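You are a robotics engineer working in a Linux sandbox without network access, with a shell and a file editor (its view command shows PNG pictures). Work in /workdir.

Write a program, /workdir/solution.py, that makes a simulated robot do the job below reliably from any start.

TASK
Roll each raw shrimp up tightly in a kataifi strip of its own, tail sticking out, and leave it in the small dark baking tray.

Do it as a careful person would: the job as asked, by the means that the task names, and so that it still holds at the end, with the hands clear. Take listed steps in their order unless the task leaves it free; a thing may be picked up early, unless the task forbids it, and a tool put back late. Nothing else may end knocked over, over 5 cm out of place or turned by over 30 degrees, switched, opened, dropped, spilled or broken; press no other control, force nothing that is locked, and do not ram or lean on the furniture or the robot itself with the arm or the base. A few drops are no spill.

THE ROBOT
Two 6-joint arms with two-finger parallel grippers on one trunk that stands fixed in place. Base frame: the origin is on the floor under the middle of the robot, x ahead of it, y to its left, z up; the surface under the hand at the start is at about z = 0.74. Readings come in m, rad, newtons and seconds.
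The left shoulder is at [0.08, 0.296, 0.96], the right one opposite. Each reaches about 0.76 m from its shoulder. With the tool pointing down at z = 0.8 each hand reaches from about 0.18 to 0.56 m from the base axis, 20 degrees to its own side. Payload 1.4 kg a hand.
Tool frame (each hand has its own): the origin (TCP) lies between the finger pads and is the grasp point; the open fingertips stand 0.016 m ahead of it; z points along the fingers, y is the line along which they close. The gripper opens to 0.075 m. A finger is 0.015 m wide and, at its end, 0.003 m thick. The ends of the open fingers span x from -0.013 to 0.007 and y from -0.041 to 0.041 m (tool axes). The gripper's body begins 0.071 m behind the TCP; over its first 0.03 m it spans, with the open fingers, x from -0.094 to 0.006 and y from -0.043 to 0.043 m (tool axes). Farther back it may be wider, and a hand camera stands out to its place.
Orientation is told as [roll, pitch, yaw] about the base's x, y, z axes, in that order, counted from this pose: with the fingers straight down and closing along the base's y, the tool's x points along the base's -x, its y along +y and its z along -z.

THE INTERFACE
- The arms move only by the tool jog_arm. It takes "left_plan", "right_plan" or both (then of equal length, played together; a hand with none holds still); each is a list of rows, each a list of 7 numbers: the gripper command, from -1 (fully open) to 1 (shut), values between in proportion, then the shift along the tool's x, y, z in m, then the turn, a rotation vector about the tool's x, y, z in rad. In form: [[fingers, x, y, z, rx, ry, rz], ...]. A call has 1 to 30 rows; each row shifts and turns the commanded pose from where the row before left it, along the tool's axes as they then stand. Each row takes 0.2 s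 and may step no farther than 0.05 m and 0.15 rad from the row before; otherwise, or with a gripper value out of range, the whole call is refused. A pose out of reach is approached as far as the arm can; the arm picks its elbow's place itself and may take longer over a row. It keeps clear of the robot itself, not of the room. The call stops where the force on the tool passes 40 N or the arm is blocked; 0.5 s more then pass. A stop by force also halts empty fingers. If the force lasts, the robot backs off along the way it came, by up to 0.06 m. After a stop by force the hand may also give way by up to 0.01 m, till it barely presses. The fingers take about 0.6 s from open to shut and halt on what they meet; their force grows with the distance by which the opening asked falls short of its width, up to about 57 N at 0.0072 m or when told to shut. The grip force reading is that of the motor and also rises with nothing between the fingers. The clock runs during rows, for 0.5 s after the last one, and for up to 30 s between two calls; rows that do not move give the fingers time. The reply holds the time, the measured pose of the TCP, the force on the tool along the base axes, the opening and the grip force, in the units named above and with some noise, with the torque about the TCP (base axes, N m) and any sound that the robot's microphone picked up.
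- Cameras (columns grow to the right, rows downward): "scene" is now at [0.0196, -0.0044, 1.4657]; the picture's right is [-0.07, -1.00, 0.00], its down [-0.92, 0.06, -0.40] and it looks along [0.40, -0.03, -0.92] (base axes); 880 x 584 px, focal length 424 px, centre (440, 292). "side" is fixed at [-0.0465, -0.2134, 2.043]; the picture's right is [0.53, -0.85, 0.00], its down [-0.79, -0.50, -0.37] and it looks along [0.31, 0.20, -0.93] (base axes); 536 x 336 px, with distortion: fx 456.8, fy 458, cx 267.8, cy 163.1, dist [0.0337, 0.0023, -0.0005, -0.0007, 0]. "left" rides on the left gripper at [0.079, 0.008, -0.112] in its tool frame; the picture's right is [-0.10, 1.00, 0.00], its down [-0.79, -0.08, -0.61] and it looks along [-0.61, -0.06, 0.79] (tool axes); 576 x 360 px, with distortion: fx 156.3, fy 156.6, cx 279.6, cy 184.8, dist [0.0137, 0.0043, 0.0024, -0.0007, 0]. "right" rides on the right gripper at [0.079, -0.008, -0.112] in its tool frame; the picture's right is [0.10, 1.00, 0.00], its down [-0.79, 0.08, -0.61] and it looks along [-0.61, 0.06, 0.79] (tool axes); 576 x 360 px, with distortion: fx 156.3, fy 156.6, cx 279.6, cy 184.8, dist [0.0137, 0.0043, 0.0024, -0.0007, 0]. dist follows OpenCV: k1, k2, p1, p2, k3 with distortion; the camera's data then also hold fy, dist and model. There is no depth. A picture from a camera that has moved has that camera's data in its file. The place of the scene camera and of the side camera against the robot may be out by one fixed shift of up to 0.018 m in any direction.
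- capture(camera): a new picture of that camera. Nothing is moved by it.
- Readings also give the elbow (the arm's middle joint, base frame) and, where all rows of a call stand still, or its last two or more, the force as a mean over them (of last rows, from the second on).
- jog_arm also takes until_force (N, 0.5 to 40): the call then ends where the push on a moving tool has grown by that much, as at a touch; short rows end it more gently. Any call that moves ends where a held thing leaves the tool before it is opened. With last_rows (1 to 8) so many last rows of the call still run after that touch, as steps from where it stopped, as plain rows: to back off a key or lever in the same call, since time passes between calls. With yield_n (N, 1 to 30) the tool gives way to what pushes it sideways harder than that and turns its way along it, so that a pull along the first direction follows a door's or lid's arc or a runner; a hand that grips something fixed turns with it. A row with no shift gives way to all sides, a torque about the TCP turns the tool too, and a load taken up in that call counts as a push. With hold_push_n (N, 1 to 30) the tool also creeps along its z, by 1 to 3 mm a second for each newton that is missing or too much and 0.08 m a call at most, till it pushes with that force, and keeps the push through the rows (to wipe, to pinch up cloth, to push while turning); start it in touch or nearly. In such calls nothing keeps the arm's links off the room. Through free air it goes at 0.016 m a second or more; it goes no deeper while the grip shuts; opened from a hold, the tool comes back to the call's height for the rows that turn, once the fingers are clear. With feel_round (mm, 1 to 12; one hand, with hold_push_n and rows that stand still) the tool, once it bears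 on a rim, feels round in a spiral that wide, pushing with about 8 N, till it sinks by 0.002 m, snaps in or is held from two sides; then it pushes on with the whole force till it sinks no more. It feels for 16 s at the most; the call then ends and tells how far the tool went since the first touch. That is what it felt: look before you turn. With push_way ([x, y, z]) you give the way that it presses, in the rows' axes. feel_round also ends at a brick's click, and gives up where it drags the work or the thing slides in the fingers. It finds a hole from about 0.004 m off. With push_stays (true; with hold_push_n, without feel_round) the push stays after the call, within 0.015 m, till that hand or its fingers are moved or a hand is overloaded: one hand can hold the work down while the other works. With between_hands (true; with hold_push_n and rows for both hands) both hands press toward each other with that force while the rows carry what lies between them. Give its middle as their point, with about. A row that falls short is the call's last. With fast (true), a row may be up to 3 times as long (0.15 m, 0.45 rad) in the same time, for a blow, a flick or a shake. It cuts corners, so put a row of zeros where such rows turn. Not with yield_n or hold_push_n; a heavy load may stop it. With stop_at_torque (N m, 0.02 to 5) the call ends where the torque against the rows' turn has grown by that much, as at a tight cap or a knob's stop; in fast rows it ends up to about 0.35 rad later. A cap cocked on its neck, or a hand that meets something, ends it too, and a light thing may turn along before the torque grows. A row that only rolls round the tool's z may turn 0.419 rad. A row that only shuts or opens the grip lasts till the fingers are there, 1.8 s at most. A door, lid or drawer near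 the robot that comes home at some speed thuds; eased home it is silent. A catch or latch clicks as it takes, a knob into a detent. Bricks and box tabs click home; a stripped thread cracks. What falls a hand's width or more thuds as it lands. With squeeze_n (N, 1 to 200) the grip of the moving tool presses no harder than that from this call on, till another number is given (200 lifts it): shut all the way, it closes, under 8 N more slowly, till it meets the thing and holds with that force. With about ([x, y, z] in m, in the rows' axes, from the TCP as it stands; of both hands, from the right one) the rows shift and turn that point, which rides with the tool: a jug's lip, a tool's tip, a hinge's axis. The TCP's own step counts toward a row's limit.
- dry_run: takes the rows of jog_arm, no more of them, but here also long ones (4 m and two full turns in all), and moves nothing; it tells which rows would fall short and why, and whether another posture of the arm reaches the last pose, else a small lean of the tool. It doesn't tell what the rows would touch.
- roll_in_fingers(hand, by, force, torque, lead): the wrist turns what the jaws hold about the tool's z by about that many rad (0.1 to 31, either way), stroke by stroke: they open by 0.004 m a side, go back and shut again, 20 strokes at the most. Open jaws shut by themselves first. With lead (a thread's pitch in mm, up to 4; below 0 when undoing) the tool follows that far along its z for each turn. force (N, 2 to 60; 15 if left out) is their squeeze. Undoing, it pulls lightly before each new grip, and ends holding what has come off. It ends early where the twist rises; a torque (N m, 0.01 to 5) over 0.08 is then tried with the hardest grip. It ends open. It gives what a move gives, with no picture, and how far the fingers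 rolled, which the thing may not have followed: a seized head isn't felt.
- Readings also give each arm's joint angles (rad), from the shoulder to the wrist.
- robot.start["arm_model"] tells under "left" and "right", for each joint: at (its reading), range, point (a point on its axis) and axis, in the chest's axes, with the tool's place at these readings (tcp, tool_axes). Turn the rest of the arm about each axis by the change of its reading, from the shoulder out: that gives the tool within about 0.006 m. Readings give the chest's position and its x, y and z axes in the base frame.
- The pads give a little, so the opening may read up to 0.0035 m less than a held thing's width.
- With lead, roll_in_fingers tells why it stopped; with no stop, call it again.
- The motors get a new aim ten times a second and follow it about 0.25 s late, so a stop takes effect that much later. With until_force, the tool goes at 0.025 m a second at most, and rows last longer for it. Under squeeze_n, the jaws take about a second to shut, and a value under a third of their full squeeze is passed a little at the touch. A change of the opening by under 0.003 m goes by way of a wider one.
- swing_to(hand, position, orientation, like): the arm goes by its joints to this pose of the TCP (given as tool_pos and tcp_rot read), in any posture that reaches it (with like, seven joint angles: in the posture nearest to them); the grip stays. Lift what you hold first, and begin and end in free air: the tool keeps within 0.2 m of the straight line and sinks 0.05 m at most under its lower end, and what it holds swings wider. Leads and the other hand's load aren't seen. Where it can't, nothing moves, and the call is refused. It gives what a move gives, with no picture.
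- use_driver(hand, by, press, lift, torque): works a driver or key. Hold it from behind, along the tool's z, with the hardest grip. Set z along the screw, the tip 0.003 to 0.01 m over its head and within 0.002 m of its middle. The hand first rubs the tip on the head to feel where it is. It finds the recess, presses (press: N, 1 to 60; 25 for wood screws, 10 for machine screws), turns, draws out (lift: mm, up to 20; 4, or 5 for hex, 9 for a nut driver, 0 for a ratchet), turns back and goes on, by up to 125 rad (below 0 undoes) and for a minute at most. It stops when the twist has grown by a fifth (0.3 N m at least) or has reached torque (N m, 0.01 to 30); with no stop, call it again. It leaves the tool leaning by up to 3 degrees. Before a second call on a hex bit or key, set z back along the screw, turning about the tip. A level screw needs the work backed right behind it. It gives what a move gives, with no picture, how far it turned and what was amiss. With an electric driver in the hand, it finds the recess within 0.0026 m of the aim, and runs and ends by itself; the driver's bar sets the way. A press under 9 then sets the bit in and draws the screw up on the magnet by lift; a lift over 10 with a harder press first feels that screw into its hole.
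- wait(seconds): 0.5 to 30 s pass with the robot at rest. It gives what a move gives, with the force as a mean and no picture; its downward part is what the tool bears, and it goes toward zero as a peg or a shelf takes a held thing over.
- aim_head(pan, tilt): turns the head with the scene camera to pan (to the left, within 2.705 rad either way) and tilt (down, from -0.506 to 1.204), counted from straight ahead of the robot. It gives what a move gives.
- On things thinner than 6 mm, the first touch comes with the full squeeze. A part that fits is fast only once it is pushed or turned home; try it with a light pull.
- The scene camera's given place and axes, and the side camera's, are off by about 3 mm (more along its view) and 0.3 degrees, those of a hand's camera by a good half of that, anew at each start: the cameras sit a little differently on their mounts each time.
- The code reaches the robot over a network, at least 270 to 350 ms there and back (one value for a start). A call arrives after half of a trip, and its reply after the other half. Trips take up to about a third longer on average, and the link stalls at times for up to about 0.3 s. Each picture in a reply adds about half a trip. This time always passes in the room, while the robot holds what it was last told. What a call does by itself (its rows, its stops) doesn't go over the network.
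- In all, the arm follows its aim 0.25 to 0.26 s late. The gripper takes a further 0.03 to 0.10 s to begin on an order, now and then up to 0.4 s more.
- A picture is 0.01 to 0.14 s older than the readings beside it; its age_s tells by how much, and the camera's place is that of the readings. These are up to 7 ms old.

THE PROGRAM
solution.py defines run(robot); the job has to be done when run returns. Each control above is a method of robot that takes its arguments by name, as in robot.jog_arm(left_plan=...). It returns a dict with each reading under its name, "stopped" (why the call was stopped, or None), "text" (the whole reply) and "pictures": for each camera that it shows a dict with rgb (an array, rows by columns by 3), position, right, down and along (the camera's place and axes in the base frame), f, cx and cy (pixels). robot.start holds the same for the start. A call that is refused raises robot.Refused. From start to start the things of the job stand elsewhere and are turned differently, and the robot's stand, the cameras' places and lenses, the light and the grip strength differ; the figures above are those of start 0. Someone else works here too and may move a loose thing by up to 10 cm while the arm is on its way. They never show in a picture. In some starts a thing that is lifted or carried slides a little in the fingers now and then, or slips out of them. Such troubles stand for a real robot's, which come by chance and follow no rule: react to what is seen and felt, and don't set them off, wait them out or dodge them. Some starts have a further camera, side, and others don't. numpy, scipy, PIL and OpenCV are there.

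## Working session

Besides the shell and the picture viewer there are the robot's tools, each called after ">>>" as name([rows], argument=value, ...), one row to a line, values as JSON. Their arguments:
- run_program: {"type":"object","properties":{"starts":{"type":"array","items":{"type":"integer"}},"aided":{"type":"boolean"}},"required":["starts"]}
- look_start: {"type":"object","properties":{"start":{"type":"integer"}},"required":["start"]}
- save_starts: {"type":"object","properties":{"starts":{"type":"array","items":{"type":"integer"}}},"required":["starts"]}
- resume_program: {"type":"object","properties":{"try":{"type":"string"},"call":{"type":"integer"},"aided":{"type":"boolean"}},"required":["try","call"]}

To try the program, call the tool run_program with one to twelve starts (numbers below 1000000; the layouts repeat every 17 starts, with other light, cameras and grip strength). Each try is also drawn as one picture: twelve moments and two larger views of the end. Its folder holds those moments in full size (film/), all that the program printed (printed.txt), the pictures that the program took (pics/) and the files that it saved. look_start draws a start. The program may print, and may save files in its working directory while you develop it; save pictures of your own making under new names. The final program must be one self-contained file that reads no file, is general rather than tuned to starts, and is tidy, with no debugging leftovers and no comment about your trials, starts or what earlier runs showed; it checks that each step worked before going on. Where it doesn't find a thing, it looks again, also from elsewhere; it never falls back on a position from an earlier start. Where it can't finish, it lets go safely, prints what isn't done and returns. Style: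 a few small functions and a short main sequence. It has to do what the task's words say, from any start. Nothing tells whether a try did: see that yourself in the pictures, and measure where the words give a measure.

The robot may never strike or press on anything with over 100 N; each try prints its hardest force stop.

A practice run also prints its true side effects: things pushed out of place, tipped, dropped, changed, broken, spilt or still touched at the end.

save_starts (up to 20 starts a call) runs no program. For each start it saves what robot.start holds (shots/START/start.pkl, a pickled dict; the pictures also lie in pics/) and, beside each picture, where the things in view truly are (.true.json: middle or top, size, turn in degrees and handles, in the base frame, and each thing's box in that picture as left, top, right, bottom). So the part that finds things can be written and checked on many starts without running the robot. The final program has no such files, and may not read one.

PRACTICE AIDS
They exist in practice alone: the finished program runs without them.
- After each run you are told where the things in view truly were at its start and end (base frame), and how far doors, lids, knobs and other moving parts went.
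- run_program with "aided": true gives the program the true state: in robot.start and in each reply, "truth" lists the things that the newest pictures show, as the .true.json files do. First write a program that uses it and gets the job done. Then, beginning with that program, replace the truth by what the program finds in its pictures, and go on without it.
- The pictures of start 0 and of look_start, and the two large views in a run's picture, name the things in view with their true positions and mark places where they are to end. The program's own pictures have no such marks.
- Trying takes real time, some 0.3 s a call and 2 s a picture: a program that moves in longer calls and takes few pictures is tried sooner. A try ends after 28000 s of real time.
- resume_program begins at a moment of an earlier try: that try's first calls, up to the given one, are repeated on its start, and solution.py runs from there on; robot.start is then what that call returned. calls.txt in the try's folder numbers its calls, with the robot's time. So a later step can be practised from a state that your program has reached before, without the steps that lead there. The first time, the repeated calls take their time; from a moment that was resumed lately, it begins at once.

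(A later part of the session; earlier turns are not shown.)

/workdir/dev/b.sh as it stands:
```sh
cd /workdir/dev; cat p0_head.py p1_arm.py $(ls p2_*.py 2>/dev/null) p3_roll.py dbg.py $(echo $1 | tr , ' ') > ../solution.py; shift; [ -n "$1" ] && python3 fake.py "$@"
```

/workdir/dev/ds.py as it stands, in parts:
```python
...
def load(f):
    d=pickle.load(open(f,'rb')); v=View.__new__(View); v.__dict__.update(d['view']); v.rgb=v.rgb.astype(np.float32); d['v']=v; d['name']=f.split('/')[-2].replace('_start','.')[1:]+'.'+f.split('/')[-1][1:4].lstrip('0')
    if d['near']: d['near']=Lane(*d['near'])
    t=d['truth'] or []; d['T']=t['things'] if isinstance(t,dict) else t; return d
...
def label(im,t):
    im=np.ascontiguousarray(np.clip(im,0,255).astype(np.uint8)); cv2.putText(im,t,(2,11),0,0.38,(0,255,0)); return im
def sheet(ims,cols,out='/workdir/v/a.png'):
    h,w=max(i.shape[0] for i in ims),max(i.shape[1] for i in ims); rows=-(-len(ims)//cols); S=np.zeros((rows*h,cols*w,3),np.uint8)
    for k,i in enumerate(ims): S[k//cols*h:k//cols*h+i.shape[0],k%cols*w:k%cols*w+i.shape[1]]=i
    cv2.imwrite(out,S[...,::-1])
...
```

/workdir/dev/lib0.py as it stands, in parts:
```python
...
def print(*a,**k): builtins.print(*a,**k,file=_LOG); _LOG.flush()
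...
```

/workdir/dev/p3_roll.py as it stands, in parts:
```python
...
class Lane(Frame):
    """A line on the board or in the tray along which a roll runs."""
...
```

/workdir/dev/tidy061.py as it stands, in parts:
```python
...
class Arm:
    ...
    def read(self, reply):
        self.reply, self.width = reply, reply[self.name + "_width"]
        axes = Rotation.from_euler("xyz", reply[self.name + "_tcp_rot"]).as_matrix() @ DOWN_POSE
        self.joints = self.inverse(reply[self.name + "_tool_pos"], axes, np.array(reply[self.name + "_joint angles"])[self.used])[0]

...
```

```bash
cd /workdir/dev; cp stub.py stub2.py; cat >> stub2.py <<'P'
_K=[0]
def find_roll(view,near,radius):
    r=Lane(near.point,near.yaw); r.loose=0; r.veer=0
    if near.point[2]<0.755:
        _K[0]+=1; k=_K[0]%4; r.loose=(0.0,0.09,0.05,0.02)[k]; r.veer=(0,0.3,-0.3,0)[k]
    return r
def wound_up(loose,before): return loose<0.03
P
cat fake.py | tail -30; time sh b.sh v3.py,stub2.py $(seq 0 16) 2>&1 | cut -c1-200 | tail -60
```

```text
    def __init__(s,n):
        s.start=pickle.load(open(f'/workdir/shots/{n}/start.pkl','rb')); T={}
        for f in glob.glob(f'/workdir/shots/{n}/pics/*.true.json'):
            for t in json.load(open(f))['things']: T[(t['name'],tuple(t.get('centre',t.get('top'))))]=t
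        s.start['truth']=list(T.values()); s.st=dict(s.start); s.t=0; s.bad=[]
        s.K={h:Kin(s.start['arm_model'][h],np.array(s.start['chest position'])) for h in('left','right')}
        s.c={h:(np.array(s.start[h+'_tool_pos']),rot(s.start[h+'_tcp_rot'])) for h in s.K}
    def jog_arm(s,left_plan=None,right_plan=None,**kw):
        for h,pl in(('left',left_plan),('right',right_plan)):
            if pl is None: continue
            assert 1<=len(pl)<=30; p,R=s.c[h]; q=s.st[h+'_joint angles']
            for r in pl:
                assert -1<=r[0]<=1 and np.linalg.norm(r[1:4])<=(0.15 if kw.get("fast") else 0.05) and np.linalg.norm(r[4:])<=0.15,r
                p=p+R@r[1:4]; R=R@rv(r[4:]); q,e=s.K[h].ik(p,R,q)
                if e>1e-3: s.bad.append((h,np.round(p,2).tolist(),round(e*1000)))
            s.c[h]=p,R; s.st.update({h+'_joint angles':list(q),h+'_tool_pos':list(p),h+'_tcp_rot':list(rpy_of(R)),h+'_width':max(0.021 if r[0]==1 else 0.003,(1-r[0])/2*0.075)}); s.t+=0.2*len(pl)+0.8
        s.st.update({h+'_wrist_force':[0,0,20*(s.c[h][0][2]<0.778)] for h in s.c}); s.st['time_s']=s.t; s.st['text']=''; return dict(s.st)
    def capture(s,camera):
        c=dict(s.start['pictures'][camera])
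        if camera in s.c:
            p0,R0=np.array(s.start[camera+'_tool_pos']),rot(s.start[camera+'_tcp_rot']); p,R=s.c[camera]; Q=R@R0.T
            c['position']=p+Q@(c['position']-p0)
            for k in('right','down','along'): c[k]=Q@c[k]
        return {'pictures':{camera:c},'truth':s.start['truth'],'text':'','stopped':None}
    def aim_head(s,**k): return dict(s.st)
    def wait(s,**k): return dict(s.st)
if __name__=='__main__':
    os.makedirs('/tmp/f',exist_ok=True); os.chdir('/tmp/f')
    for n in sys.argv[1:]:
        g={}; exec(open('/workdir/solution.py').read(),g); r=Fake(int(n)); g['run'](r); print("==",n,"time",round(r.t),"|".join(l.strip() for l in open("log.txt") if any(k in l for k in ("FAR","draw ","wrapped","held","pick","carry","STUCK","Error","File"))).replace(" floor","").replace("  "," ")[:600].replace(' 0.0','').replace(' w20.0','').replace('.','').replace('pick','p').replace('carry','c').replace('right','R').replace('left','L'),len(r.bad) or '',max(r.bad,key=lambda b:b[2],default=''))
== 0 time 437 p L [-34  0 10] z75 w210 w210|p R [-1 0 10] 10 z49 w210 w210|held R -6 0 over0 W30|wrapped 40 W30 S0|c R [-15  0  0 42 10]|p L [-76  0 10] z81 w210 w210|p L [-1 0 10] 10 z48 w210 w210|he
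== 1 time 483 draw R by 108 W30 [-30 91 30  5]|p L [-88  0 10] z77 w210 w210|p R [ 1 0 10] 10 z50 w210 w210|held R -6 5 over0 W30|wrapped 40 W30 S0|c R [-15  0  0 42 10]|draw L by 109 W30 [-30 -89 -30
== 2 time 486 draw R by 109 W30 [-30 87 30  5]|p L [17 0 10] z81 w210 w210|p R [-3 0 10] 10 z48 w210 w210|held R -6 0 over0 W30|wrapped 40 W30 S0|c R [-15 -15  0 42 10]|draw R by 109 W30 [-30 88 30  5
== 3 time 438 p L [-41  0 -5] z75 w210 w210|p R [-5 0 10] 10 z48 w210 w210|held R -6 0 over0 W30|wrapped 40 W30 S0|c R [-15 -15  0 42 10]|p L [-84  0 10] z79 w210 w210|p L [-5 0 10] 10 z49 w210 w210|h
== 4 time 439 p L [-66  0 10] z79 w210 w210|p R [-3 0 10] 10 z49 w210 w210|held R -6 0 over0 W30|wrapped 40 W30 S0|c R [-15  0  0 42 10]|p L [90 0 10] z84 w210 w210|p L [-3 0 10] 10 z48 w210 w210|held
== 5 time 459 p L [-42  0 10] z81 w210 w210|p R [-10  0 10] 10 z50 w210 w210|held R -6 0 over0 W30|wrapped 40 W30 S0|c R [-15 -15  0 42 10]|draw L by 65 W30 [-30 -99 -30  5]|p L [73 0 10] z90 w210 w21
== 6 time 488 draw R by 73 W30 [-30 92 30  5]|p L [86 0 10] z81 w210 w210|p R [ 2 0 10] 10 z52 w210 w210|held R -6 0 over0 W30|wrapped 40 W30 S0|c R [-15 -15  0 42 10]|draw R by 68 W30 [-24 92 24  5]|
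== 7 time 485 draw R by 110 W30 [-30 86 30  5]|p L [-45  0 10] z78 w210 w210|p R [-5 0 10] 10 z50 w210 w210|held R -6 0 over0 W30|wrapped 40 W30 S0|c R [-15 -15  0 42 10]|draw R by 109 W30 [-30 86 30 
== 8 time 484 draw R by 57 W30 [-18 92 18  5]|p L [37 0 10] z77 w210 w210|p R [ 2 0 10] 10 z52 w210 w210|held R -6 0 over0 W30|wrapped 40 W30 S0|c R [-15 -15  0 42 10]|draw R by 53 W30 [-14 92 14  5]|
== 9 time 487 draw R by 58 W30 [-18 91 18  5]|p L [89 0 10] z71 w210 w210|p R [ 0 0 10] 10 z52 w210 w210|held R -6 0 over0 W30|wrapped 40 W30 S0|c R [-15 -15  0 42 10]|draw R by 57 W30 [-18 91 18  5]|
== 10 time 437 p L [-62  0 10] z75 w210 w210|p R [ 4 0 10] 10 z51 w210 w210|held R -6 0 over0 W30|wrapped 40 W30 S0|c R [-15 -15  0 42 10]|p L [73 0 10] z91 w210 w210|p L [ 4 0 10] 10 z47 w210 w210|he
== 11 time 489 draw R by 94 W30 [-30 100 30  5]|p L [-66  0 10] z77 w210 w210|p R [10 0 10] 10 z52 w210 w210|held R -6 0 over0 W30|wrapped 40 W30 S0|c R [-15 -15  0 42 10]|draw R by 72 W30 [-30 101 30
== 12 time 479 draw L by 97 W30 [-30 -90 -30  5]|p L [84 0 10] z81 w210 w210|p L [-1 0 10] 10 z49 w210 w210|held L -6 0 over0 W30|wrapped 40 W30 S0|c R [-10  0  0 42 10]|draw L by 98 W30 [-30 -90 -30 
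== 13 time 430 p L [-42  0 10] z76 w210 w210|p L [-2 0 10] 10 z49 w210 w210|held L -6 5 over0 W30|wrapped 40 W30 S0|c R [ 0 20 0 42 10]|p L [-85  0 10] z84 w210 w210|p L [-2 0 10] 10 z50 w210 w210|hel
== 14 time 440 p L [-36  0 10] z78 w210 w210|p R [ 4 0 10] 10 z51 w210 w210|held R -6 0 over0 W30|wrapped 40 W30 S0|c R [-15  0  0 42 10]|p L [-67  0 10] z81 w210 w210|p L [ 4 0 10] 10 z47 w210 w210|h
== 15 time 484 draw R by 108 W30 [-30 92 30  5]|p L [48 0 10] z80 w210 w210|p R [ 2 0 10] 10 z51 w210 w210|held R -6 0 over0 W30|wrapped 40 W30 S0|c R [-15 -15  0 42 10]|draw L by 109 W30 [-30 -88 -30
== 16 time 438 p L [-79  0 10] z70 w210 w210|p R [-1 0 10] 10 z51 w210 w210|held R -6 0 over0 W30|wrapped 40 W30 S0|c R [-15 -15  0 42 10]|p L [-69  0 10] z81 w210 w210|p L [-1 0 10] 10 z48 w210 w210|
real	1m46.508s
user	1m43.617s
sys	0m0.321s
```

```bash
cd /workdir/dev; sed -i 's/("FAR","draw ","wrapped","held","pick","carry","STUCK","Error","File")/("FAR","lean","steer","STUCK","Error","File")/' fake.py; nproc; for g in "0 1 2 3" "4 5 6 7" "8 9 10 11" "12 13 14 15 16"; do (sed "s#/tmp/f'#/tmp/f${g%% *}'#g" fake.py > /tmp/fake${g%% *}.py; PYTHONPATH=. python3 /tmp/fake${g%% *}.py $g | cut -c1-220) & done; wait
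```

```text
2
Traceback (most recent call last):
  File "/tmp/fake12.py", line 4, in <module>
    sys.path.insert(0,'/workdir/dev'); from lib0 import Kin,rot,rv,rpy_of
                                       ^^^^^^^^^^^^^^^^^^^^^^^^^^^^^^^^^^
  File "/workdir/dev/lib0.py", line 1, in <module>
    import numpy as np, cv2, pickle
ModuleNotFoundError: No module named 'cv2'
Traceback (most recent call last):
  File "/tmp/fake8.py", line 4, in <module>
    sys.path.insert(0,'/workdir/dev'); from lib0 import Kin,rot,rv,rpy_of
                                       ^^^^^^^^^^^^^^^^^^^^^^^^^^^^^^^^^^
  File "/workdir/dev/lib0.py", line 1, in <module>
    import numpy as np, cv2, pickle
ModuleNotFoundError: No module named 'cv2'
Traceback (most recent call last):
  File "/tmp/fake0.py", line 4, in <module>
    sys.path.insert(0,'/workdir/dev'); from lib0 import Kin,rot,rv,rpy_of
                                       ^^^^^^^^^^^^^^^^^^^^^^^^^^^^^^^^^^
  File "/workdir/dev/lib0.py", line 1, in <module>
    import numpy as np, cv2, pickle
ModuleNotFoundError: No module named 'cv2'
Traceback (most recent call last):
  File "/tmp/fake4.py", line 4, in <module>
    sys.path.insert(0,'/workdir/dev'); from lib0 import Kin,rot,rv,rpy_of
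                                       ^^^^^^^^^^^^^^^^^^^^^^^^^^^^^^^^^^
  File "/workdir/dev/lib0.py", line 1, in <module>
    import numpy as np, cv2, pickle
ModuleNotFoundError: No module named 'cv2'
```

```bash
cd /workdir/dev; (python3 /tmp/fake0.py 0 3 1 | cut -c1-220) & (python3 /tmp/fake4.py 13 2 7 | cut -c1-220); wait; sh b.sh v3.py
```

```text
== 0 time 437 lean 0|steer 17 10|steer -17 -10|lean 0|lean 0|steer 17 10|steer -17 -10  
== 3 time 438 lean 0|steer 17 10|steer -17 -10|lean 0|lean 0|steer 17 10|steer -17 -10  
== 1 time 483 lean 0|steer 17 10|steer -17 -10|lean 5|lean 0|steer 17 10|steer -17 -10  
== 13 time 430 lean 0|steer 17 10|steer -17 -10|lean 0|lean 0|steer 17 10|steer -17 -10  
== 2 time 486 lean 5|steer 17 10|steer -17 -10|lean 15|lean 5|steer 17 10|steer -17 -10  
== 7 time 485 lean 0|steer 17 10|steer -17 -10|lean 15|lean 0|steer 17 10|steer -17 -10  
```

>>> run_program(starts=[262,265,245,231,225,161,223,264,257,230], aided=true)

```text
start 262: the program ran to its end; ended at 927 s after 491 calls; force stops 0; side effects: none; picture: runs/062_start262/film.png
truly, at the start (base frame, m): small dark baking tray top [0.49, -0.385, 0.744], turned -90.0 degrees; buttered kataifi strip middle [0.439, -0.016, 0.763], its own corners [[0.325, 0.013, 0.761], [0.322, -0.027, 0.761], [0.552, -0.042, 0.763], [0.555, -0.006, 0.763]], 100% lying open; buttered kataifi strip middle [0.428, -0.145, 0.763], its own corners [[0.314, -0.117, 0.761], [0.314, -0.154, 0.761], [0.54, -0.172, 0.763], [0.545, -0.134, 0.763]], 100% lying open; straightened raw shrimp middle [0.498, 0.246, 0.756], turned -158.0 degrees; straightened raw shrimp middle [0.368, 0.177, 0.75], turned 135.0 degrees; pastry board middle [0.464, -0.083, 0.751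], turned -95.0 degrees; blue shrimp dish middle [0.529, 0.192, 0.746], turned -85.0 degrees; small dark baking tray middle [0.49, -0.385, 0.747], turned -90.0 degrees
truly, at the end (base frame, m): small dark baking tray top [0.49, -0.385, 0.744], turned -90.0 degrees; buttered kataifi strip middle [0.38, -0.054, 0.763], its own corners [[0.486, -0.071, 0.764], [0.488, -0.031, 0.763], [0.327, -0.037, 0.746], [0.314, -0.065, 0.745]], 86% lying open; buttered kataifi strip middle [0.438, -0.448, 0.762], its own corners [[0.45, -0.458, 0.745], [0.414, -0.464, 0.752], [0.413, -0.45, 0.777], [0.446, -0.456, 0.767]], 22% lying open; straightened raw shrimp middle [0.324, -0.09, 0.751], turned 86.0 degrees; straightened raw shrimp middle [0.457, -0.444, 0.758], turned -179.0 degrees; small dark baking tray middle [0.49, -0.385, 0.747], turned -90.0 degrees; blue shrimp dish middle [0.529, 0.192, 0.746], turned -85.0 degrees; pastry board middle [0.465, -0.083, 0.751], turned -95.0 degrees
Not done: roll 2, since the folded shrimp cannot be lifted

start 265: the program ran to its end; ended at 748 s after 392 calls; force stops 0; side effects: none; picture: runs/062_start265/film.png
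truly, at the start (base frame, m): small dark baking tray top [0.39, -0.335, 0.744], turned -90.0 degrees; buttered kataifi strip middle [0.318, 0.009, 0.763], its own corners [[0.201, 0.02, 0.761], [0.204, -0.02, 0.761], [0.434, -0.001, 0.763], [0.432, 0.035, 0.763]], 100% lying open; buttered kataifi strip middle [0.326, -0.121, 0.763], its own corners [[0.21, -0.11, 0.761], [0.214, -0.147, 0.761], [0.441, -0.132, 0.763], [0.441, -0.093, 0.763]], 100% lying open; straightened raw shrimp middle [0.255, 0.18, 0.75], turned -62.0 degrees; straightened raw shrimp middle [0.569, 0.24, 0.75], turned -107.0 degrees; pastry board middle [0.353, -0.054, 0.751], turned -86.0 degrees; small dark baking tray middle [0.39, -0.335, 0.747], turned -90.0 degrees; recipe leaflet middle [0.617, -0.04, 0.873], turned -91.0 degrees; blue shrimp dish middle [0.39, 0.22, 0.746], turned -90.0 degrees; sealed dough carton middle [0.65, -0.428, 0.765], turned -94.0 degrees
truly, at the end (base frame, m): small dark baking tray top [0.393, -0.347, 0.744], turned -89.0 degrees; buttered kataifi strip middle [0.395, -0.283, 0.76], its own corners [[0.377, -0.282, 0.745], [0.417, -0.278, 0.745], [0.416, -0.286, 0.77], [0.385, -0.272, 0.759]], 22% lying open; buttered kataifi strip middle [0.371, -0.412, 0.76], its own corners [[0.406, -0.414, 0.745], [0.369, -0.409, 0.745], [0.348, -0.419, 0.764], [0.384, -0.421, 0.756]], 26% lying open; straightened raw shrimp middle [0.344, -0.41, 0.758], turned 6.0 degrees; straightened raw shrimp middle [0.413, -0.287, 0.76], turned -179.0 degrees; small dark baking tray middle [0.393, -0.347, 0.747], turned -89.0 degrees; blue shrimp dish middle [0.39, 0.22, 0.746], turned -90.0 degrees; pastry board middle [0.353, -0.054, 0.751], turned -86.0 degrees; sealed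 dough carton middle [0.65, -0.428, 0.765], turned -94.0 degrees

start 245: the program ran to its end; ended at 817 s after 414 calls; force stops 0; side effects: none; picture: runs/062_start245/film.png
truly, at the start (base frame, m): small dark baking tray top [0.49, -0.385, 0.744], turned -90.0 degrees; buttered kataifi strip middle [0.439, -0.016, 0.763], its own corners [[0.325, 0.013, 0.761], [0.322, -0.027, 0.761], [0.552, -0.042, 0.763], [0.555, -0.006, 0.763]], 100% lying open; buttered kataifi strip middle [0.428, -0.145, 0.763], its own corners [[0.314, -0.117, 0.761], [0.314, -0.154, 0.761], [0.54, -0.172, 0.763], [0.545, -0.134, 0.763]], 100% lying open; straightened raw shrimp middle [0.498, 0.246, 0.756], turned -158.0 degrees; straightened raw shrimp middle [0.368, 0.177, 0.75], turned 135.0 degrees; pastry board middle [0.464, -0.083, 0.751], turned -95.0 degrees; blue shrimp dish middle [0.529, 0.192, 0.746], turned -85.0 degrees; small dark baking tray middle [0.49, -0.385, 0.747], turned -90.0 degrees
truly, at the end (base frame, m): small dark baking tray top [0.489, -0.391, 0.744], turned -90.0 degrees; buttered kataifi strip middle [0.526, -0.326, 0.76], its own corners [[0.524, -0.337, 0.745], [0.563, -0.33, 0.745], [0.548, -0.316, 0.763], [0.519, -0.326, 0.749]], 27% lying open; buttered kataifi strip middle [0.431, -0.454, 0.759], its own corners [[0.448, -0.441, 0.745], [0.411, -0.445, 0.745], [0.408, -0.468, 0.76], [0.444, -0.454, 0.75]], 22% lying open; straightened raw shrimp middle [0.498, -0.328, 0.759], turned -2.0 degrees; straightened raw shrimp middle [0.451, -0.448, 0.763], turned -174.0 degrees; small dark baking tray middle [0.489, -0.391, 0.747], turned -90.0 degrees; blue shrimp dish middle [0.529, 0.192, 0.746], turned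 -85.0 degrees

start 231: the program ran to its end; ended at 741 s after 392 calls; force stops 0; side effects: none; picture: runs/062_start231/film.png
truly, at the start (base frame, m): small dark baking tray top [0.39, -0.335, 0.744], turned -90.0 degrees; buttered kataifi strip middle [0.318, 0.009, 0.763], its own corners [[0.201, 0.02, 0.761], [0.204, -0.02, 0.761], [0.434, -0.001, 0.763], [0.432, 0.035, 0.763]], 100% lying open; buttered kataifi strip middle [0.326, -0.121, 0.763], its own corners [[0.21, -0.11, 0.761], [0.214, -0.147, 0.761], [0.441, -0.132, 0.763], [0.441, -0.093, 0.763]], 100% lying open; straightened raw shrimp middle [0.255, 0.18, 0.75], turned -62.0 degrees; straightened raw shrimp middle [0.569, 0.24, 0.75], turned -107.0 degrees; blue shrimp dish middle [0.39, 0.22, 0.746], turned -90.0 degrees; small dark baking tray middle [0.39, -0.335, 0.747], turned -90.0 degrees; pastry board middle [0.353, -0.054, 0.751], turned -86.0 degrees; recipe leaflet middle [0.617, -0.04, 0.873], turned -91.0 degrees; sealed dough carton middle [0.65, -0.428, 0.765], turned -94.0 degrees
truly, at the end (base frame, m): small dark baking tray top [0.39, -0.326, 0.744], turned -90.0 degrees; buttered kataifi strip middle [0.407, -0.266, 0.76], its own corners [[0.386, -0.279, 0.745], [0.426, -0.275, 0.745], [0.42, -0.253, 0.76], [0.391, -0.269, 0.75]], 24% lying open; buttered kataifi strip middle [0.356, -0.391, 0.76], its own corners [[0.381, -0.379, 0.745], [0.344, -0.382, 0.745], [0.341, -0.404, 0.764], [0.379, -0.4, 0.757]], 21% lying open; straightened raw shrimp middle [0.335, -0.391, 0.761], turned 7.0 degrees; straightened raw shrimp middle [0.423, -0.267, 0.762], turned -171.0 degrees; small dark baking tray middle [0.39, -0.326, 0.747], turned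 -90.0 degrees; blue shrimp dish middle [0.39, 0.22, 0.746], turned -90.0 degrees; sealed dough carton middle [0.65, -0.428, 0.765], turned -94.0 degrees; pastry board middle [0.353, -0.054, 0.751], turned -86.0 degrees

start 225: the program ran to its end; ended at 731 s after 395 calls; force stops 0; side effects: none; picture: runs/062_start225/film.png
truly, at the start (base frame, m): small dark baking tray top [0.39, -0.285, 0.744], turned -90.0 degrees; buttered kataifi strip middle [0.345, 0.072, 0.763], its own corners [[0.231, 0.097, 0.761], [0.229, 0.057, 0.761], [0.459, 0.049, 0.763], [0.461, 0.085, 0.763]], 100% lying open; buttered kataifi strip middle [0.338, -0.058, 0.763], its own corners [[0.224, -0.033, 0.761], [0.224, -0.071, 0.761], [0.451, -0.082, 0.763], [0.455, -0.043, 0.763]], 100% lying open; straightened raw shrimp middle [0.513, 0.231, 0.75], turned 90.0 degrees; straightened raw shrimp middle [0.391, 0.283, 0.755], turned -66.0 degrees; pastry board middle [0.372, 0.005, 0.751], turned -93.0 degrees; blue shrimp dish middle [0.383, 0.312, 0.746], turned -96.0 degrees; small dark baking tray middle [0.39, -0.285, 0.747], turned -90.0 degrees; recipe leaflet middle [0.655, 0.033, 0.873], turned -91.0 degrees
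truly, at the end (base frame, m): small dark baking tray top [0.389, -0.296, 0.744], turned -89.0 degrees; buttered kataifi strip middle [0.433, -0.254, 0.759], its own corners [[0.42, -0.245, 0.745], [0.46, -0.25, 0.745], [0.45, -0.244, 0.756], [0.419, -0.238, 0.762]], 25% lying open; buttered kataifi strip middle [0.362, -0.357, 0.759], its own corners [[0.387, -0.349, 0.745], [0.35, -0.353, 0.745], [0.337, -0.371, 0.764], [0.369, -0.358, 0.75]], 24% lying open; straightened raw shrimp middle [0.335, -0.355, 0.763], turned 5.0 degrees; straightened raw shrimp middle [0.407, -0.254, 0.759], turned -12.0 degrees; blue shrimp dish middle [0.383, 0.312, 0.746], turned -96.0 degrees; small dark baking tray middle [0.389, -0.296, 0.747], turned -89.0 degrees; pastry board middle [0.372, 0.005, 0.751], turned -93.0 degrees; sealed dough carton middle [0.65, -0.378, 0.765], turned -94.0 degrees

start 161: the program ran to its end; ended at 858 s after 442 calls; force stops 0; side effects: none; picture: runs/062_start161/film.png
truly, at the start (base frame, m): small dark baking tray top [0.39, -0.335, 0.744], turned -90.0 degrees; buttered kataifi strip middle [0.368, -0.009, 0.763], its own corners [[0.252, 0.006, 0.761], [0.253, -0.034, 0.761], [0.484, -0.023, 0.763], [0.483, 0.013, 0.763]], 100% lying open; buttered kataifi strip middle [0.372, -0.139, 0.763], its own corners [[0.256, -0.125, 0.761], [0.259, -0.162, 0.761], [0.487, -0.154, 0.763], [0.487, -0.115, 0.763]], 100% lying open; straightened raw shrimp middle [0.335, 0.216, 0.755], turned 37.0 degrees; straightened raw shrimp middle [0.461, 0.174, 0.75], turned -122.0 degrees; blue shrimp dish middle [0.314, 0.199, 0.746], turned -84.0 degrees; pastry board middle [0.401, -0.073, 0.751], turned -88.0 degrees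; small dark baking tray middle [0.39, -0.335, 0.747], turned -90.0 degrees; recipe leaflet middle [0.656, -0.032, 0.873], turned -88.0 degrees
truly, at the end (base frame, m): small dark baking tray top [0.39, -0.335, 0.744], turned -90.0 degrees; buttered kataifi strip middle [0.392, -0.271, 0.76], its own corners [[0.37, -0.281, 0.745], [0.41, -0.28, 0.745], [0.412, -0.259, 0.764], [0.379, -0.26, 0.761]], 22% lying open; buttered kataifi strip middle [0.339, -0.4, 0.763], its own corners [[0.351, -0.412, 0.745], [0.315, -0.414, 0.754], [0.315, -0.394, 0.771], [0.352, -0.394, 0.773]], 21% lying open; straightened raw shrimp middle [0.416, -0.27, 0.763], turned -175.0 degrees; straightened raw shrimp middle [0.352, -0.397, 0.76], turned -177.0 degrees; blue shrimp dish middle [0.314, 0.199, 0.746], turned -84.0 degrees; small dark baking tray middle [0.39, -0.335, 0.747], turned -90.0 degrees; sealed dough carton middle [0.65, -0.428, 0.765], turned -94.0 degrees; pastry board middle [0.401, -0.073, 0.751], turned -88.0 degrees

start 223: the program ran to its end; ended at 491 s after 255 calls; force stops 0; side effects: none; picture: runs/062_start223/film.png
truly, at the start (base frame, m): small dark baking tray top [0.49, -0.385, 0.744], turned -90.0 degrees; buttered kataifi strip middle [0.463, -0.051, 0.763], its own corners [[0.349, -0.026, 0.761], [0.347, -0.066, 0.761], [0.577, -0.074, 0.763], [0.579, -0.038, 0.763]], 100% lying open; buttered kataifi strip middle [0.457, -0.181, 0.763], its own corners [[0.342, -0.156, 0.761], [0.342, -0.194, 0.761], [0.569, -0.205, 0.763], [0.573, -0.166, 0.763]], 100% lying open; straightened raw shrimp middle [0.664, 0.167, 0.75], turned -136.0 degrees; straightened raw shrimp middle [0.418, 0.185, 0.755], turned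 17.0 degrees; blue shrimp dish middle [0.434, 0.151, 0.746], turned -98.0 degrees; pastry board middle [0.491, -0.117, 0.751], turned -93.0 degrees; small dark baking tray middle [0.49, -0.385, 0.747], turned -90.0 degrees
truly, at the end (base frame, m): small dark baking tray top [0.49, -0.38, 0.744], turned -90.0 degrees; buttered kataifi strip middle [0.506, -0.316, 0.761], its own corners [[0.483, -0.33, 0.745], [0.522, -0.321, 0.745], [0.533, -0.302, 0.75], [0.502, -0.318, 0.75]], 25% lying open; buttered kataifi strip middle [0.335, -0.121, 0.75], its own corners [[0.276, -0.025, 0.735], [0.263, -0.052, 0.716], [0.397, -0.215, 0.763], [0.426, -0.189, 0.764]], 100% lying open; straightened raw shrimp middle [0.536, -0.315, 0.759], turned -169.0 degrees; straightened raw shrimp middle [0.418, 0.185, 0.755], turned 17.0 degrees; blue shrimp dish middle [0.434, 0.151, 0.746], turned -98.0 degrees; small dark baking tray middle [0.49, -0.38, 0.747], turned -90.0 degrees
Not done: roll 1, since the strip's end is not to be seen

start 264: the program ran to its end; ended at 834 s after 410 calls; force stops 0; side effects: none; picture: runs/062_start264/film.png
truly, at the start (base frame, m): small dark baking tray top [0.39, -0.335, 0.744], turned -90.0 degrees; buttered kataifi strip middle [0.373, -0.002, 0.763], its own corners [[0.257, 0.017, 0.761], [0.257, -0.024, 0.761], [0.488, -0.018, 0.763], [0.488, 0.018, 0.763]], 100% lying open; buttered kataifi strip middle [0.374, -0.132, 0.763], its own corners [[0.258, -0.114, 0.761], [0.26, -0.151, 0.761], [0.487, -0.149, 0.763], [0.489, -0.11, 0.763]], 100% lying open; straightened raw shrimp middle [0.265, 0.213, 0.75], turned 89.0 degrees; straightened raw shrimp middle [0.537, 0.231, 0.75], turned 84.0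 degrees; blue shrimp dish middle [0.39, 0.22, 0.746], turned -90.0 degrees; pastry board middle [0.404, -0.067, 0.751], turned -90.0 degrees; small dark baking tray middle [0.39, -0.335, 0.747], turned -90.0 degrees; recipe leaflet middle [0.656, -0.063, 0.873], turned -91.0 degrees
truly, at the end (base frame, m): small dark baking tray top [0.39, -0.336, 0.744], turned -90.0 degrees; buttered kataifi strip middle [0.413, -0.274, 0.76], its own corners [[0.389, -0.286, 0.745], [0.429, -0.29, 0.746], [0.429, -0.264, 0.764], [0.395, -0.263, 0.762]], 24% lying open; buttered kataifi strip middle [0.37, -0.401, 0.761], its own corners [[0.399, -0.403, 0.745], [0.362, -0.404, 0.745], [0.343, -0.414, 0.768], [0.378, -0.41, 0.763]], 25% lying open; straightened raw shrimp middle [0.437, -0.274, 0.764], turned -176.0 degrees; straightened raw shrimp middle [0.343, -0.399, 0.76], turned 7.0 degrees; small dark baking tray middle [0.39, -0.336, 0.747], turned -90.0 degrees; blue shrimp dish middle [0.39, 0.22, 0.746], turned -90.0 degrees; sealed dough carton middle [0.65, -0.428, 0.765], turned -94.0 degrees; pastry board middle [0.404, -0.067, 0.751], turned -90.0 degrees

start 257: the program ran to its end; ended at 749 s after 410 calls; force stops 0; side effects: none; picture: runs/062_start257/film.png
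truly, at the start (base frame, m): small dark baking tray top [0.49, -0.385, 0.744], turned -90.0 degrees; buttered kataifi strip middle [0.463, -0.051, 0.763], its own corners [[0.349, -0.026, 0.761], [0.347, -0.066, 0.761], [0.577, -0.074, 0.763], [0.579, -0.038, 0.763]], 100% lying open; buttered kataifi strip middle [0.457, -0.181, 0.763], its own corners [[0.342, -0.156, 0.761], [0.342, -0.194, 0.761], [0.569, -0.205, 0.763], [0.573, -0.166, 0.763]], 100% lying open; straightened raw shrimp middle [0.664, 0.167, 0.75], turned -136.0 degrees; straightened raw shrimp middle [0.418, 0.185, 0.755], turned 17.0 degrees; pastry board middle [0.491, -0.117, 0.751], turned -93.0 degrees; blue shrimp dish middle [0.434, 0.151, 0.746], turned -98.0 degrees; small dark baking tray middle [0.49, -0.385, 0.747], turned -90.0 degrees
truly, at the end (base frame, m): small dark baking tray top [0.489, -0.389, 0.744], turned -89.0 degrees; buttered kataifi strip middle [0.363, -0.048, 0.752], its own corners [[0.279, -0.024, 0.714], [0.279, -0.063, 0.712], [0.473, -0.07, 0.763], [0.474, -0.034, 0.763]], 95% lying open; buttered kataifi strip middle [0.44, -0.455, 0.761], its own corners [[0.456, -0.441, 0.745], [0.419, -0.447, 0.745], [0.418, -0.47, 0.761], [0.456, -0.462, 0.759]], 23% lying open; straightened raw shrimp middle [0.454, -0.449, 0.762], turned -172.0 degrees; straightened raw shrimp middle [0.46, 0.045, 0.748], turned -1.0 degrees; small dark baking tray middle [0.489, -0.389, 0.747], turned -89.0 degrees; blue shrimp dish middle [0.434, 0.151, 0.746], turned -98.0 degrees
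Not done: roll 2, since the shrimp will not lie across its strip

start 230: the program ran to its end; ended at 770 s after 406 calls; force stops 0; side effects: none; picture: runs/062_start230/film.png
truly, at the start (base frame, m): small dark baking tray top [0.39, -0.335, 0.744], turned -90.0 degrees; buttered kataifi strip middle [0.373, -0.002, 0.763], its own corners [[0.257, 0.017, 0.761], [0.257, -0.024, 0.761], [0.488, -0.018, 0.763], [0.488, 0.018, 0.763]], 100% lying open; buttered kataifi strip middle [0.374, -0.132, 0.763], its own corners [[0.258, -0.114, 0.761], [0.26, -0.151, 0.761], [0.487, -0.149, 0.763], [0.489, -0.11, 0.763]], 100% lying open; straightened raw shrimp middle [0.265, 0.213, 0.75], turned 89.0 degrees; straightened raw shrimp middle [0.537, 0.231, 0.75], turned 84.0 degrees; pastry board middle [0.404, -0.067, 0.751], turned -90.0 degrees; blue shrimp dish middle [0.39, 0.22, 0.746], turned -90.0 degrees; small dark baking tray middle [0.39, -0.335, 0.747], turned -90.0 degrees; recipe leaflet middle [0.656, -0.063, 0.873], turned -91.0 degrees
truly, at the end (base frame, m): small dark baking tray top [0.391, -0.347, 0.744], turned -90.0 degrees; buttered kataifi strip middle [0.398, -0.288, 0.76], its own corners [[0.378, -0.287, 0.745], [0.418, -0.285, 0.745], [0.417, -0.29, 0.771], [0.387, -0.277, 0.759]], 22% lying open; buttered kataifi strip middle [0.369, -0.414, 0.762], its own corners [[0.396, -0.407, 0.745], [0.359, -0.412, 0.745], [0.344, -0.429, 0.768], [0.379, -0.423, 0.758]], 24% lying open; straightened raw shrimp middle [0.42, -0.292, 0.76], turned -178.0 degrees; straightened raw shrimp middle [0.342, -0.415, 0.76], turned 10.0 degrees; small dark baking tray middle [0.391, -0.347, 0.747], turned -90.0 degrees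; blue shrimp dish middle [0.39, 0.22, 0.746], turned -90.0 degrees; sealed dough carton middle [0.65, -0.428, 0.765], turned -94.0 degrees; pastry board middle [0.404, -0.067, 0.751], turned -90.0 degrees
```

```bash
cd /workdir; echo == 262; grep -n "" runs/062_start262/log.txt | sed -n '/t4[0-9][0-9]$/,$p' | cut -c1-190 | head -70; echo == 223; head -14 runs/062_start223/log.txt | cut -c1-190; echo == 257;  sed -n '/^t[0-9]*$/,$p' runs/062_start257/log.txt | cut -c1-190 | head -50
```

```text
== 262
44:t422
45:draw left by 112 W1.9 [-30. -95. -30.   5.]
46:drawn [110.   2.]
47:lane [[-7.0, 6.0, 1.0], [164.0, 8.0, -79.0]] t460
48:pick left [20.  0. 10.] floor 2.4 z6.0 w0.0 w0.0
49:pick left [-12.   0.  10.] floor -3.5 z6.4 w21.5 w21.5
50:z-1.3 F0 s8,-5,14.0 n188 | z47.9 F-2 s8,-7,10.0 n188
51:pick right [-5.  0. 10.] floor 1.0 z4.5 w20.7 w20.7
52:z0.0 F1 s7,-9,15.0 n188 | z50.2 F-2 s6,-10,13.0 n188
53:laid [76.  2.] w75 tip77,62 s69,10,13 y0 a81 r76 o-1 L95,0,-79
54:again [3. 0.] -3.0
55:STOP right stopped in row 11 (right hand): the held thing left the tool; the commanded pose is now th []
56:STOP right stopped in row 4 (right hand): the held thing left the tool; the commanded pose is now the []
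57:pinch floor 1.8
58:held right -6 5 over0 W2.9 w3 tip17,4 s72,7,13 y-1 a87 r67 o-1 L94,0,-79
59:wrapped 40 W2.7 S0 w3 tip86,39 s72,7,13 y-1 a190 r30 o7 L94,0,-79
60:folded w75 tip77,59 s72,7,13 y0 a135 r60 o6 L94,0,-79
61:raised w3 tip-11,36 s41,0,12 y-14 a111 r64 o7 L125,7,-60
62:pick right [10.  0. 10.] floor 1.0 z5.9 w20.9 w20.9
63:z0.5 F1 s6,-5,16.0 n207 | z50.4 F-1 s-7,-7,8.0 n213
64:NONE end 51
65:NONE end 52
66:NONE end 53
67:NONE end 54
68:NONE end 55
69:NONE end 56
70:laid None w75 tip433,217 s20,-23,8 y-88 a168 r6 o42 L212,25,1
71:pick right [89.  0. 10.] floor 1.0 z6.4 w21.3 w21.3
72:z-1.3 F2 s3,-4,12.0 n221 | z50.7 F-2 s3,-6,10.0 n221
73:laid [80. -2.] w75 tip79,62 s84,2,10 y1 a95 r71 o5 L150,-1,1
74:again [ 2. -1.] 6.0
75:pinch floor 2.0
76:held right -6 0 over0 W4.0 w4 tip19,5 s83,5,10 y0 a91 r62 o11 L151,-0,1
77:wrapped 40 W3.6 S0 w4 tip93,40 s85,5,11 y1 a207 r38 o9 L148,-0,1
78:folded w74 tip82,59 s86,5,11 y3 a290 r21 o-7 L148,-0,1
79:tray floor -0.7
80:carry left [-15. -15. -35. -10.  10.] floor -2.2
81:pinched w26 tip6,8 s9,1,13 y0 a294 r16 o-7 L142,0,3
82:over w26 tip15,23 s18,2,24 y-4 a36 r13 o12 L151,13,2
83:down w26 tip3,9 s6,3,11 y-4 a34 r13 o12 L163,12,2
84:left w60 tip-4,47 s6,5,-11 y0 a65 r14 o9 L163,10,2
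85:carry right [-15. -15. -20.  42.  10.] floor -19.3
86:pinched w32 tip14,16 s16,-14,8 y-1 a62 r7 o19 L161,15,21
87:STOP right stopped in row 5 (right hand): the held thing left the tool; the commanded pose is now the []
88:STOP right stopped in row 16 (right hand): the held thing left the tool; the commanded pose is now th []
89:pinched w28 tip20,19 s22,-16,8 y-4 a20 r6 o18 L161,16,21
90:STOP right stopped in row 4 (right hand): the held thing left the tool; the commanded pose is now the []
91:pinched w35 tip18,16 s19,-21,9 y-4 a8 r5 o18 L160,19,21
92:STOP right stopped in row 5 (right hand): the held thing left the tool; the commanded pose is now the []
93:pinched w30 tip16,17 s19,-21,13 y-4 a20 r14 o21 L161,21,21
94:STOP right stopped in row 5 (right hand): the held thing left the tool; the commanded pose is now the []
95:STUCK the folded shrimp cannot be lifted
96:check
97:lean 0
98:c w+0 s15,-3 l19 r16.5 T g26 z14 a148 L-17,4 i7 o4 y-1
== 223
cal left 621 [-0.1  0.1  0.4 -1.7  1.1 -3.7] [ 2.9 11.1  0.3] high 2.6 [0.16 0.26 4.51]
cal right 623 [-0.4 -0.2 -0.1 -0.7  0.4 -1.9] [ 3.5 10.3 -1. ] high 0.0 [0.21 0.29 4.53]
draw right by 112 W1.6 [-30.  87.  30.   5.]
NONE end 6
NONE end 8
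NONE end 10
NONE end 12
STUCK the strip's end is not to be seen
draw right by 110 W3.1 [-30.  87.  30.   5.]
drawn [107.  -1.]
lane [[2.0, 11.0, 1.0], [209.0, 8.0, -47.0]] t150
pick left [-96. -20.  10.] floor -4.4 z10.8 w20.0 w20.0
z0.0 F4 s-0,-12,11.0 n212 | z50.8 F-2 s-2,-14,10.0 n212
pick right [ 0.  0. 10.] floor 1.0 z7.5 w20.8 w20.8
== 257
t394
draw right by 110 W1.9 [-30.  87.  30.   5.]
drawn [105.   0.]
lane [[-1.0, -8.0, 1.0], [194.0, -7.0, -49.0]] t430
pick left [15.  0. 10.] floor -1.3 z5.3 w21.1 w21.1
STOP left stopped in row 9 (left hand): the held thing left the tool; the commanded pose is now the  []
pick left [ 0.  0. 10.] floor 15.3 w31.4
pick left [ 0.  0. 10.] floor 14.4 w38.9
pick left [ 0.  0. 10.] floor 14.1 w31.8
pick left [ 0.  0. 10.] floor 14.8 w38.9
pick left [ 0.  0. 10.] floor 14.3 w31.4
pick left [ 0.  0. 10.] floor 13.3 w38.9
pick left [ 0.  0. 10.] floor 14.5 w31.8
pick left [ 0.  0. 10.] floor 14.3 w38.9
pick left [ 0.  0. 10.] floor 13.8 w32.6
pick left [ 0.  0. 10.] floor 14.7 w38.1
pick left [ 0.  0. 10.] floor 14.1 w32.6
pick left [ 0.  0. 10.] floor 13.8 w38.9
pick left [ 0.  0. 10.] floor 14.1 w32.2
STUCK the shrimp will not lie across its strip
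FAR r [ 1. -1. -1.] [0. 3. 5.]
check
lean 0
c w+0 s11,-8 l21 r16.5 T g23 z18 a82 L8,1 i-2 o-5 y-7
```

```bash
cd /workdir; python3 - <<'P'
import glob,re
for d in sorted(glob.glob('/workdir/runs/062_*')):
    t=open(d+'/log.txt').read().split('check')[0]
    for part in re.split(r'\nlean ',t)[1:]:
        cs=re.findall(r'\nc w\S+ s(\S+) l(\S+) r(\S+) T g(\S+) z\S+ a\S+ L(\S+) i(\S+) o(\S+) y(\S+)(?:\n  steer (\S+) (\S+))?',part)
        print(d[-3:],'i%s>%s'%(cs[0][5],cs[-1][5]),'r'+cs[-1][2],' '.join('[o%s y%s v%s]'%(c[6],c[7],c[8]) for c in cs),'MISS' if 'MISSED' in part else '')
P
grep -c STOP runs/062_*/log.txt
```

```text
161 i2>1 r16.9 [o-16 y-2 v3] [o-22 y-5 v-7] [o8 y11 v-1] [o-0 y3 v3] [o0 y-5 v0] [o-0 y-0 v] 
161 i-2>-1 r16.4 [o12 y1 v-6] [o-3 y-7 v-11] [o-4 y-10 v-4] [o6 y-1 v-5] [o6 y4 v] 
223 i-5>-4 r16.2 [o38 y11 v-19] [o10 y5 v-6] [o13 y4 v-4] [o14 y13 v] 
225 i0>-4 r16.4 [o5 y1 v5] [o22 y9 v-5] [o8 y1 v2] [o8 y4 v-1] [o14 y12 v0] [o13 y4 v] 
225 i2>3 r16.0 [o11 y4 v-5] [o16 y6 v4] [o11 y1 v4] [o10 y1 v1] [o12 y6 v-0] [o10 y13 v] 
230 i0>-4 r16.9 [o16 y5 v0] [o9 y1 v-5] [o11 y5 v-1] [o15 y8 v0] [o14 y9 v] 
230 i-1>-3 r16.7 [o-5 y-1 v-9] [o-17 y-4 v-3] [o-3 y-2 v-4] [o-3 y-5 v-5] [o1 y2 v] 
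231 i6>3 r17.2 [o2 y2 v7] [o14 y6 v-0] [o5 y2 v4] [o5 y4 v-2] [o8 y9 v0] [o9 y9 v] 
231 i-2>-5 r16.2 [o-29 y-7 v-2] [o-13 y-1 v1] [o-9 y4 v4] [o-9 y11 v3] [o-3 y11 v] 
245 i4>5 r15.9 [o-15 y-5 v9] [o-11 y-4 v-5] [o3 y7 v2] [o4 y3 v7] [o-0 y-6 v] 
245 i11>14 r16.1 [o-9 y-1 v-10] [o20 y10 v-4] [o26 y10 v2] [o16 y3 v4] [o23 y3 v0] [o25 y0 v] 
257 i3>-2 r16.5 [o-13 y-3 v5] [o-28 y-6 v-11] [o6 y11 v1] [o-6 y1 v3] [o-5 y-7 v] 
262 i5>7 r16.1 [o-16 y-4 v3] [o-24 y-7 v-12] [o14 y10 v1] [o6 y7 v3] [o5 y-0 v0] [o4 y-1 v] 
264 i-4>-5 r16.9 [o7 y3 v8] [o29 y9 v-10] [o3 y-8 v-5] [o10 y0 v-4] [o15 y1 v0] [o16 y8 v] 
264 i4>3 r15.6 [o-18 y-3 v0] [o2 y5 v-2] [o-1 y1 v1] [o4 y6 v-3] [o8 y5 v] 
265 i3>1 r17.0 [o-10 y-2 v8] [o15 y8 v5] [o19 y9 v-4] [o23 y9 v-10] [o22 y-0 v0] [o22 y5 v] 
265 i-7>-9 r17.5 [o8 y5 v-9] [o-18 y-6 v-0] [o-7 y-0 v-3] [o-7 y2 v1] [o-5 y0 v] 
runs/062_start161/log.txt:0
runs/062_start223/log.txt:0
runs/062_start225/log.txt:0
runs/062_start230/log.txt:0
runs/062_start231/log.txt:0
runs/062_start245/log.txt:0
runs/062_start257/log.txt:1
runs/062_start262/log.txt:7
runs/062_start264/log.txt:0
runs/062_start265/log.txt:0
```

```bash
cd /workdir; cat > dev/seq2.py <<'P'
from ds import *
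ims=[]
for spec in sys.argv[1:]:
    run,ks=spec.split(':')
    for k in ks.split(','):
        f=glob.glob(f'/workdir/runs/{run}/d{int(k):03d}_*.pkl')[0]; d=load(f); im=d['v'].rgb
        im=im[60:500,200:728] if im.shape[0]>400 else im[0:300,110:470]
        ims.append(label(cv2.resize(im*1.2,(360,300)),d['name']+f[-10:-4]))
sheet(ims,4)
P
cd dev; ls ../runs/062_start262/d0[456]*.pkl | xargs -n1 basename | tr '\n' ' '; ls ../runs/062_start223/d0[01]*.pkl | xargs -n1 basename | tr '\n' ' '; python3 seq2.py 062_start223:3,4,5,13 062_start262:46,47,48,49,50,51,54,57
```

```text
d040_shrimp.pkl d041_shrimp.pkl d042_shrimp.pkl d043_shrimp.pkl d044_end.pkl d045_end.pkl d046_shrimp.pkl d047_roll.pkl d048_scene.pkl d049_shrimp.pkl d050_shrimp.pkl d051_end.pkl d052_end.pkl d053_end.pkl d054_end.pkl d055_end.pkl d056_end.pkl d057_scene.pkl d058_scene.pkl d059_shrimp.pkl d060_shrimp.pkl d061_end.pkl d062_end.pkl d063_shrimp.pkl d064_roll.pkl d065_scene.pkl d066_wall.pkl d067_wall.pkl d068_roll.pkl d069_roll.pkl d001_scene.pkl d002_scene.pkl d003_scene.pkl d004_end.pkl d005_scene.pkl d006_end.pkl d007_scene.pkl d008_end.pkl d009_scene.pkl d010_end.pkl d011_scene.pkl d012_end.pkl d013_scene.pkl d014_end.pkl d015_scene.pkl d016_end.pkl d017_scene.pkl d018_shrimp.pkl d019_shrimp.pkl 
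```

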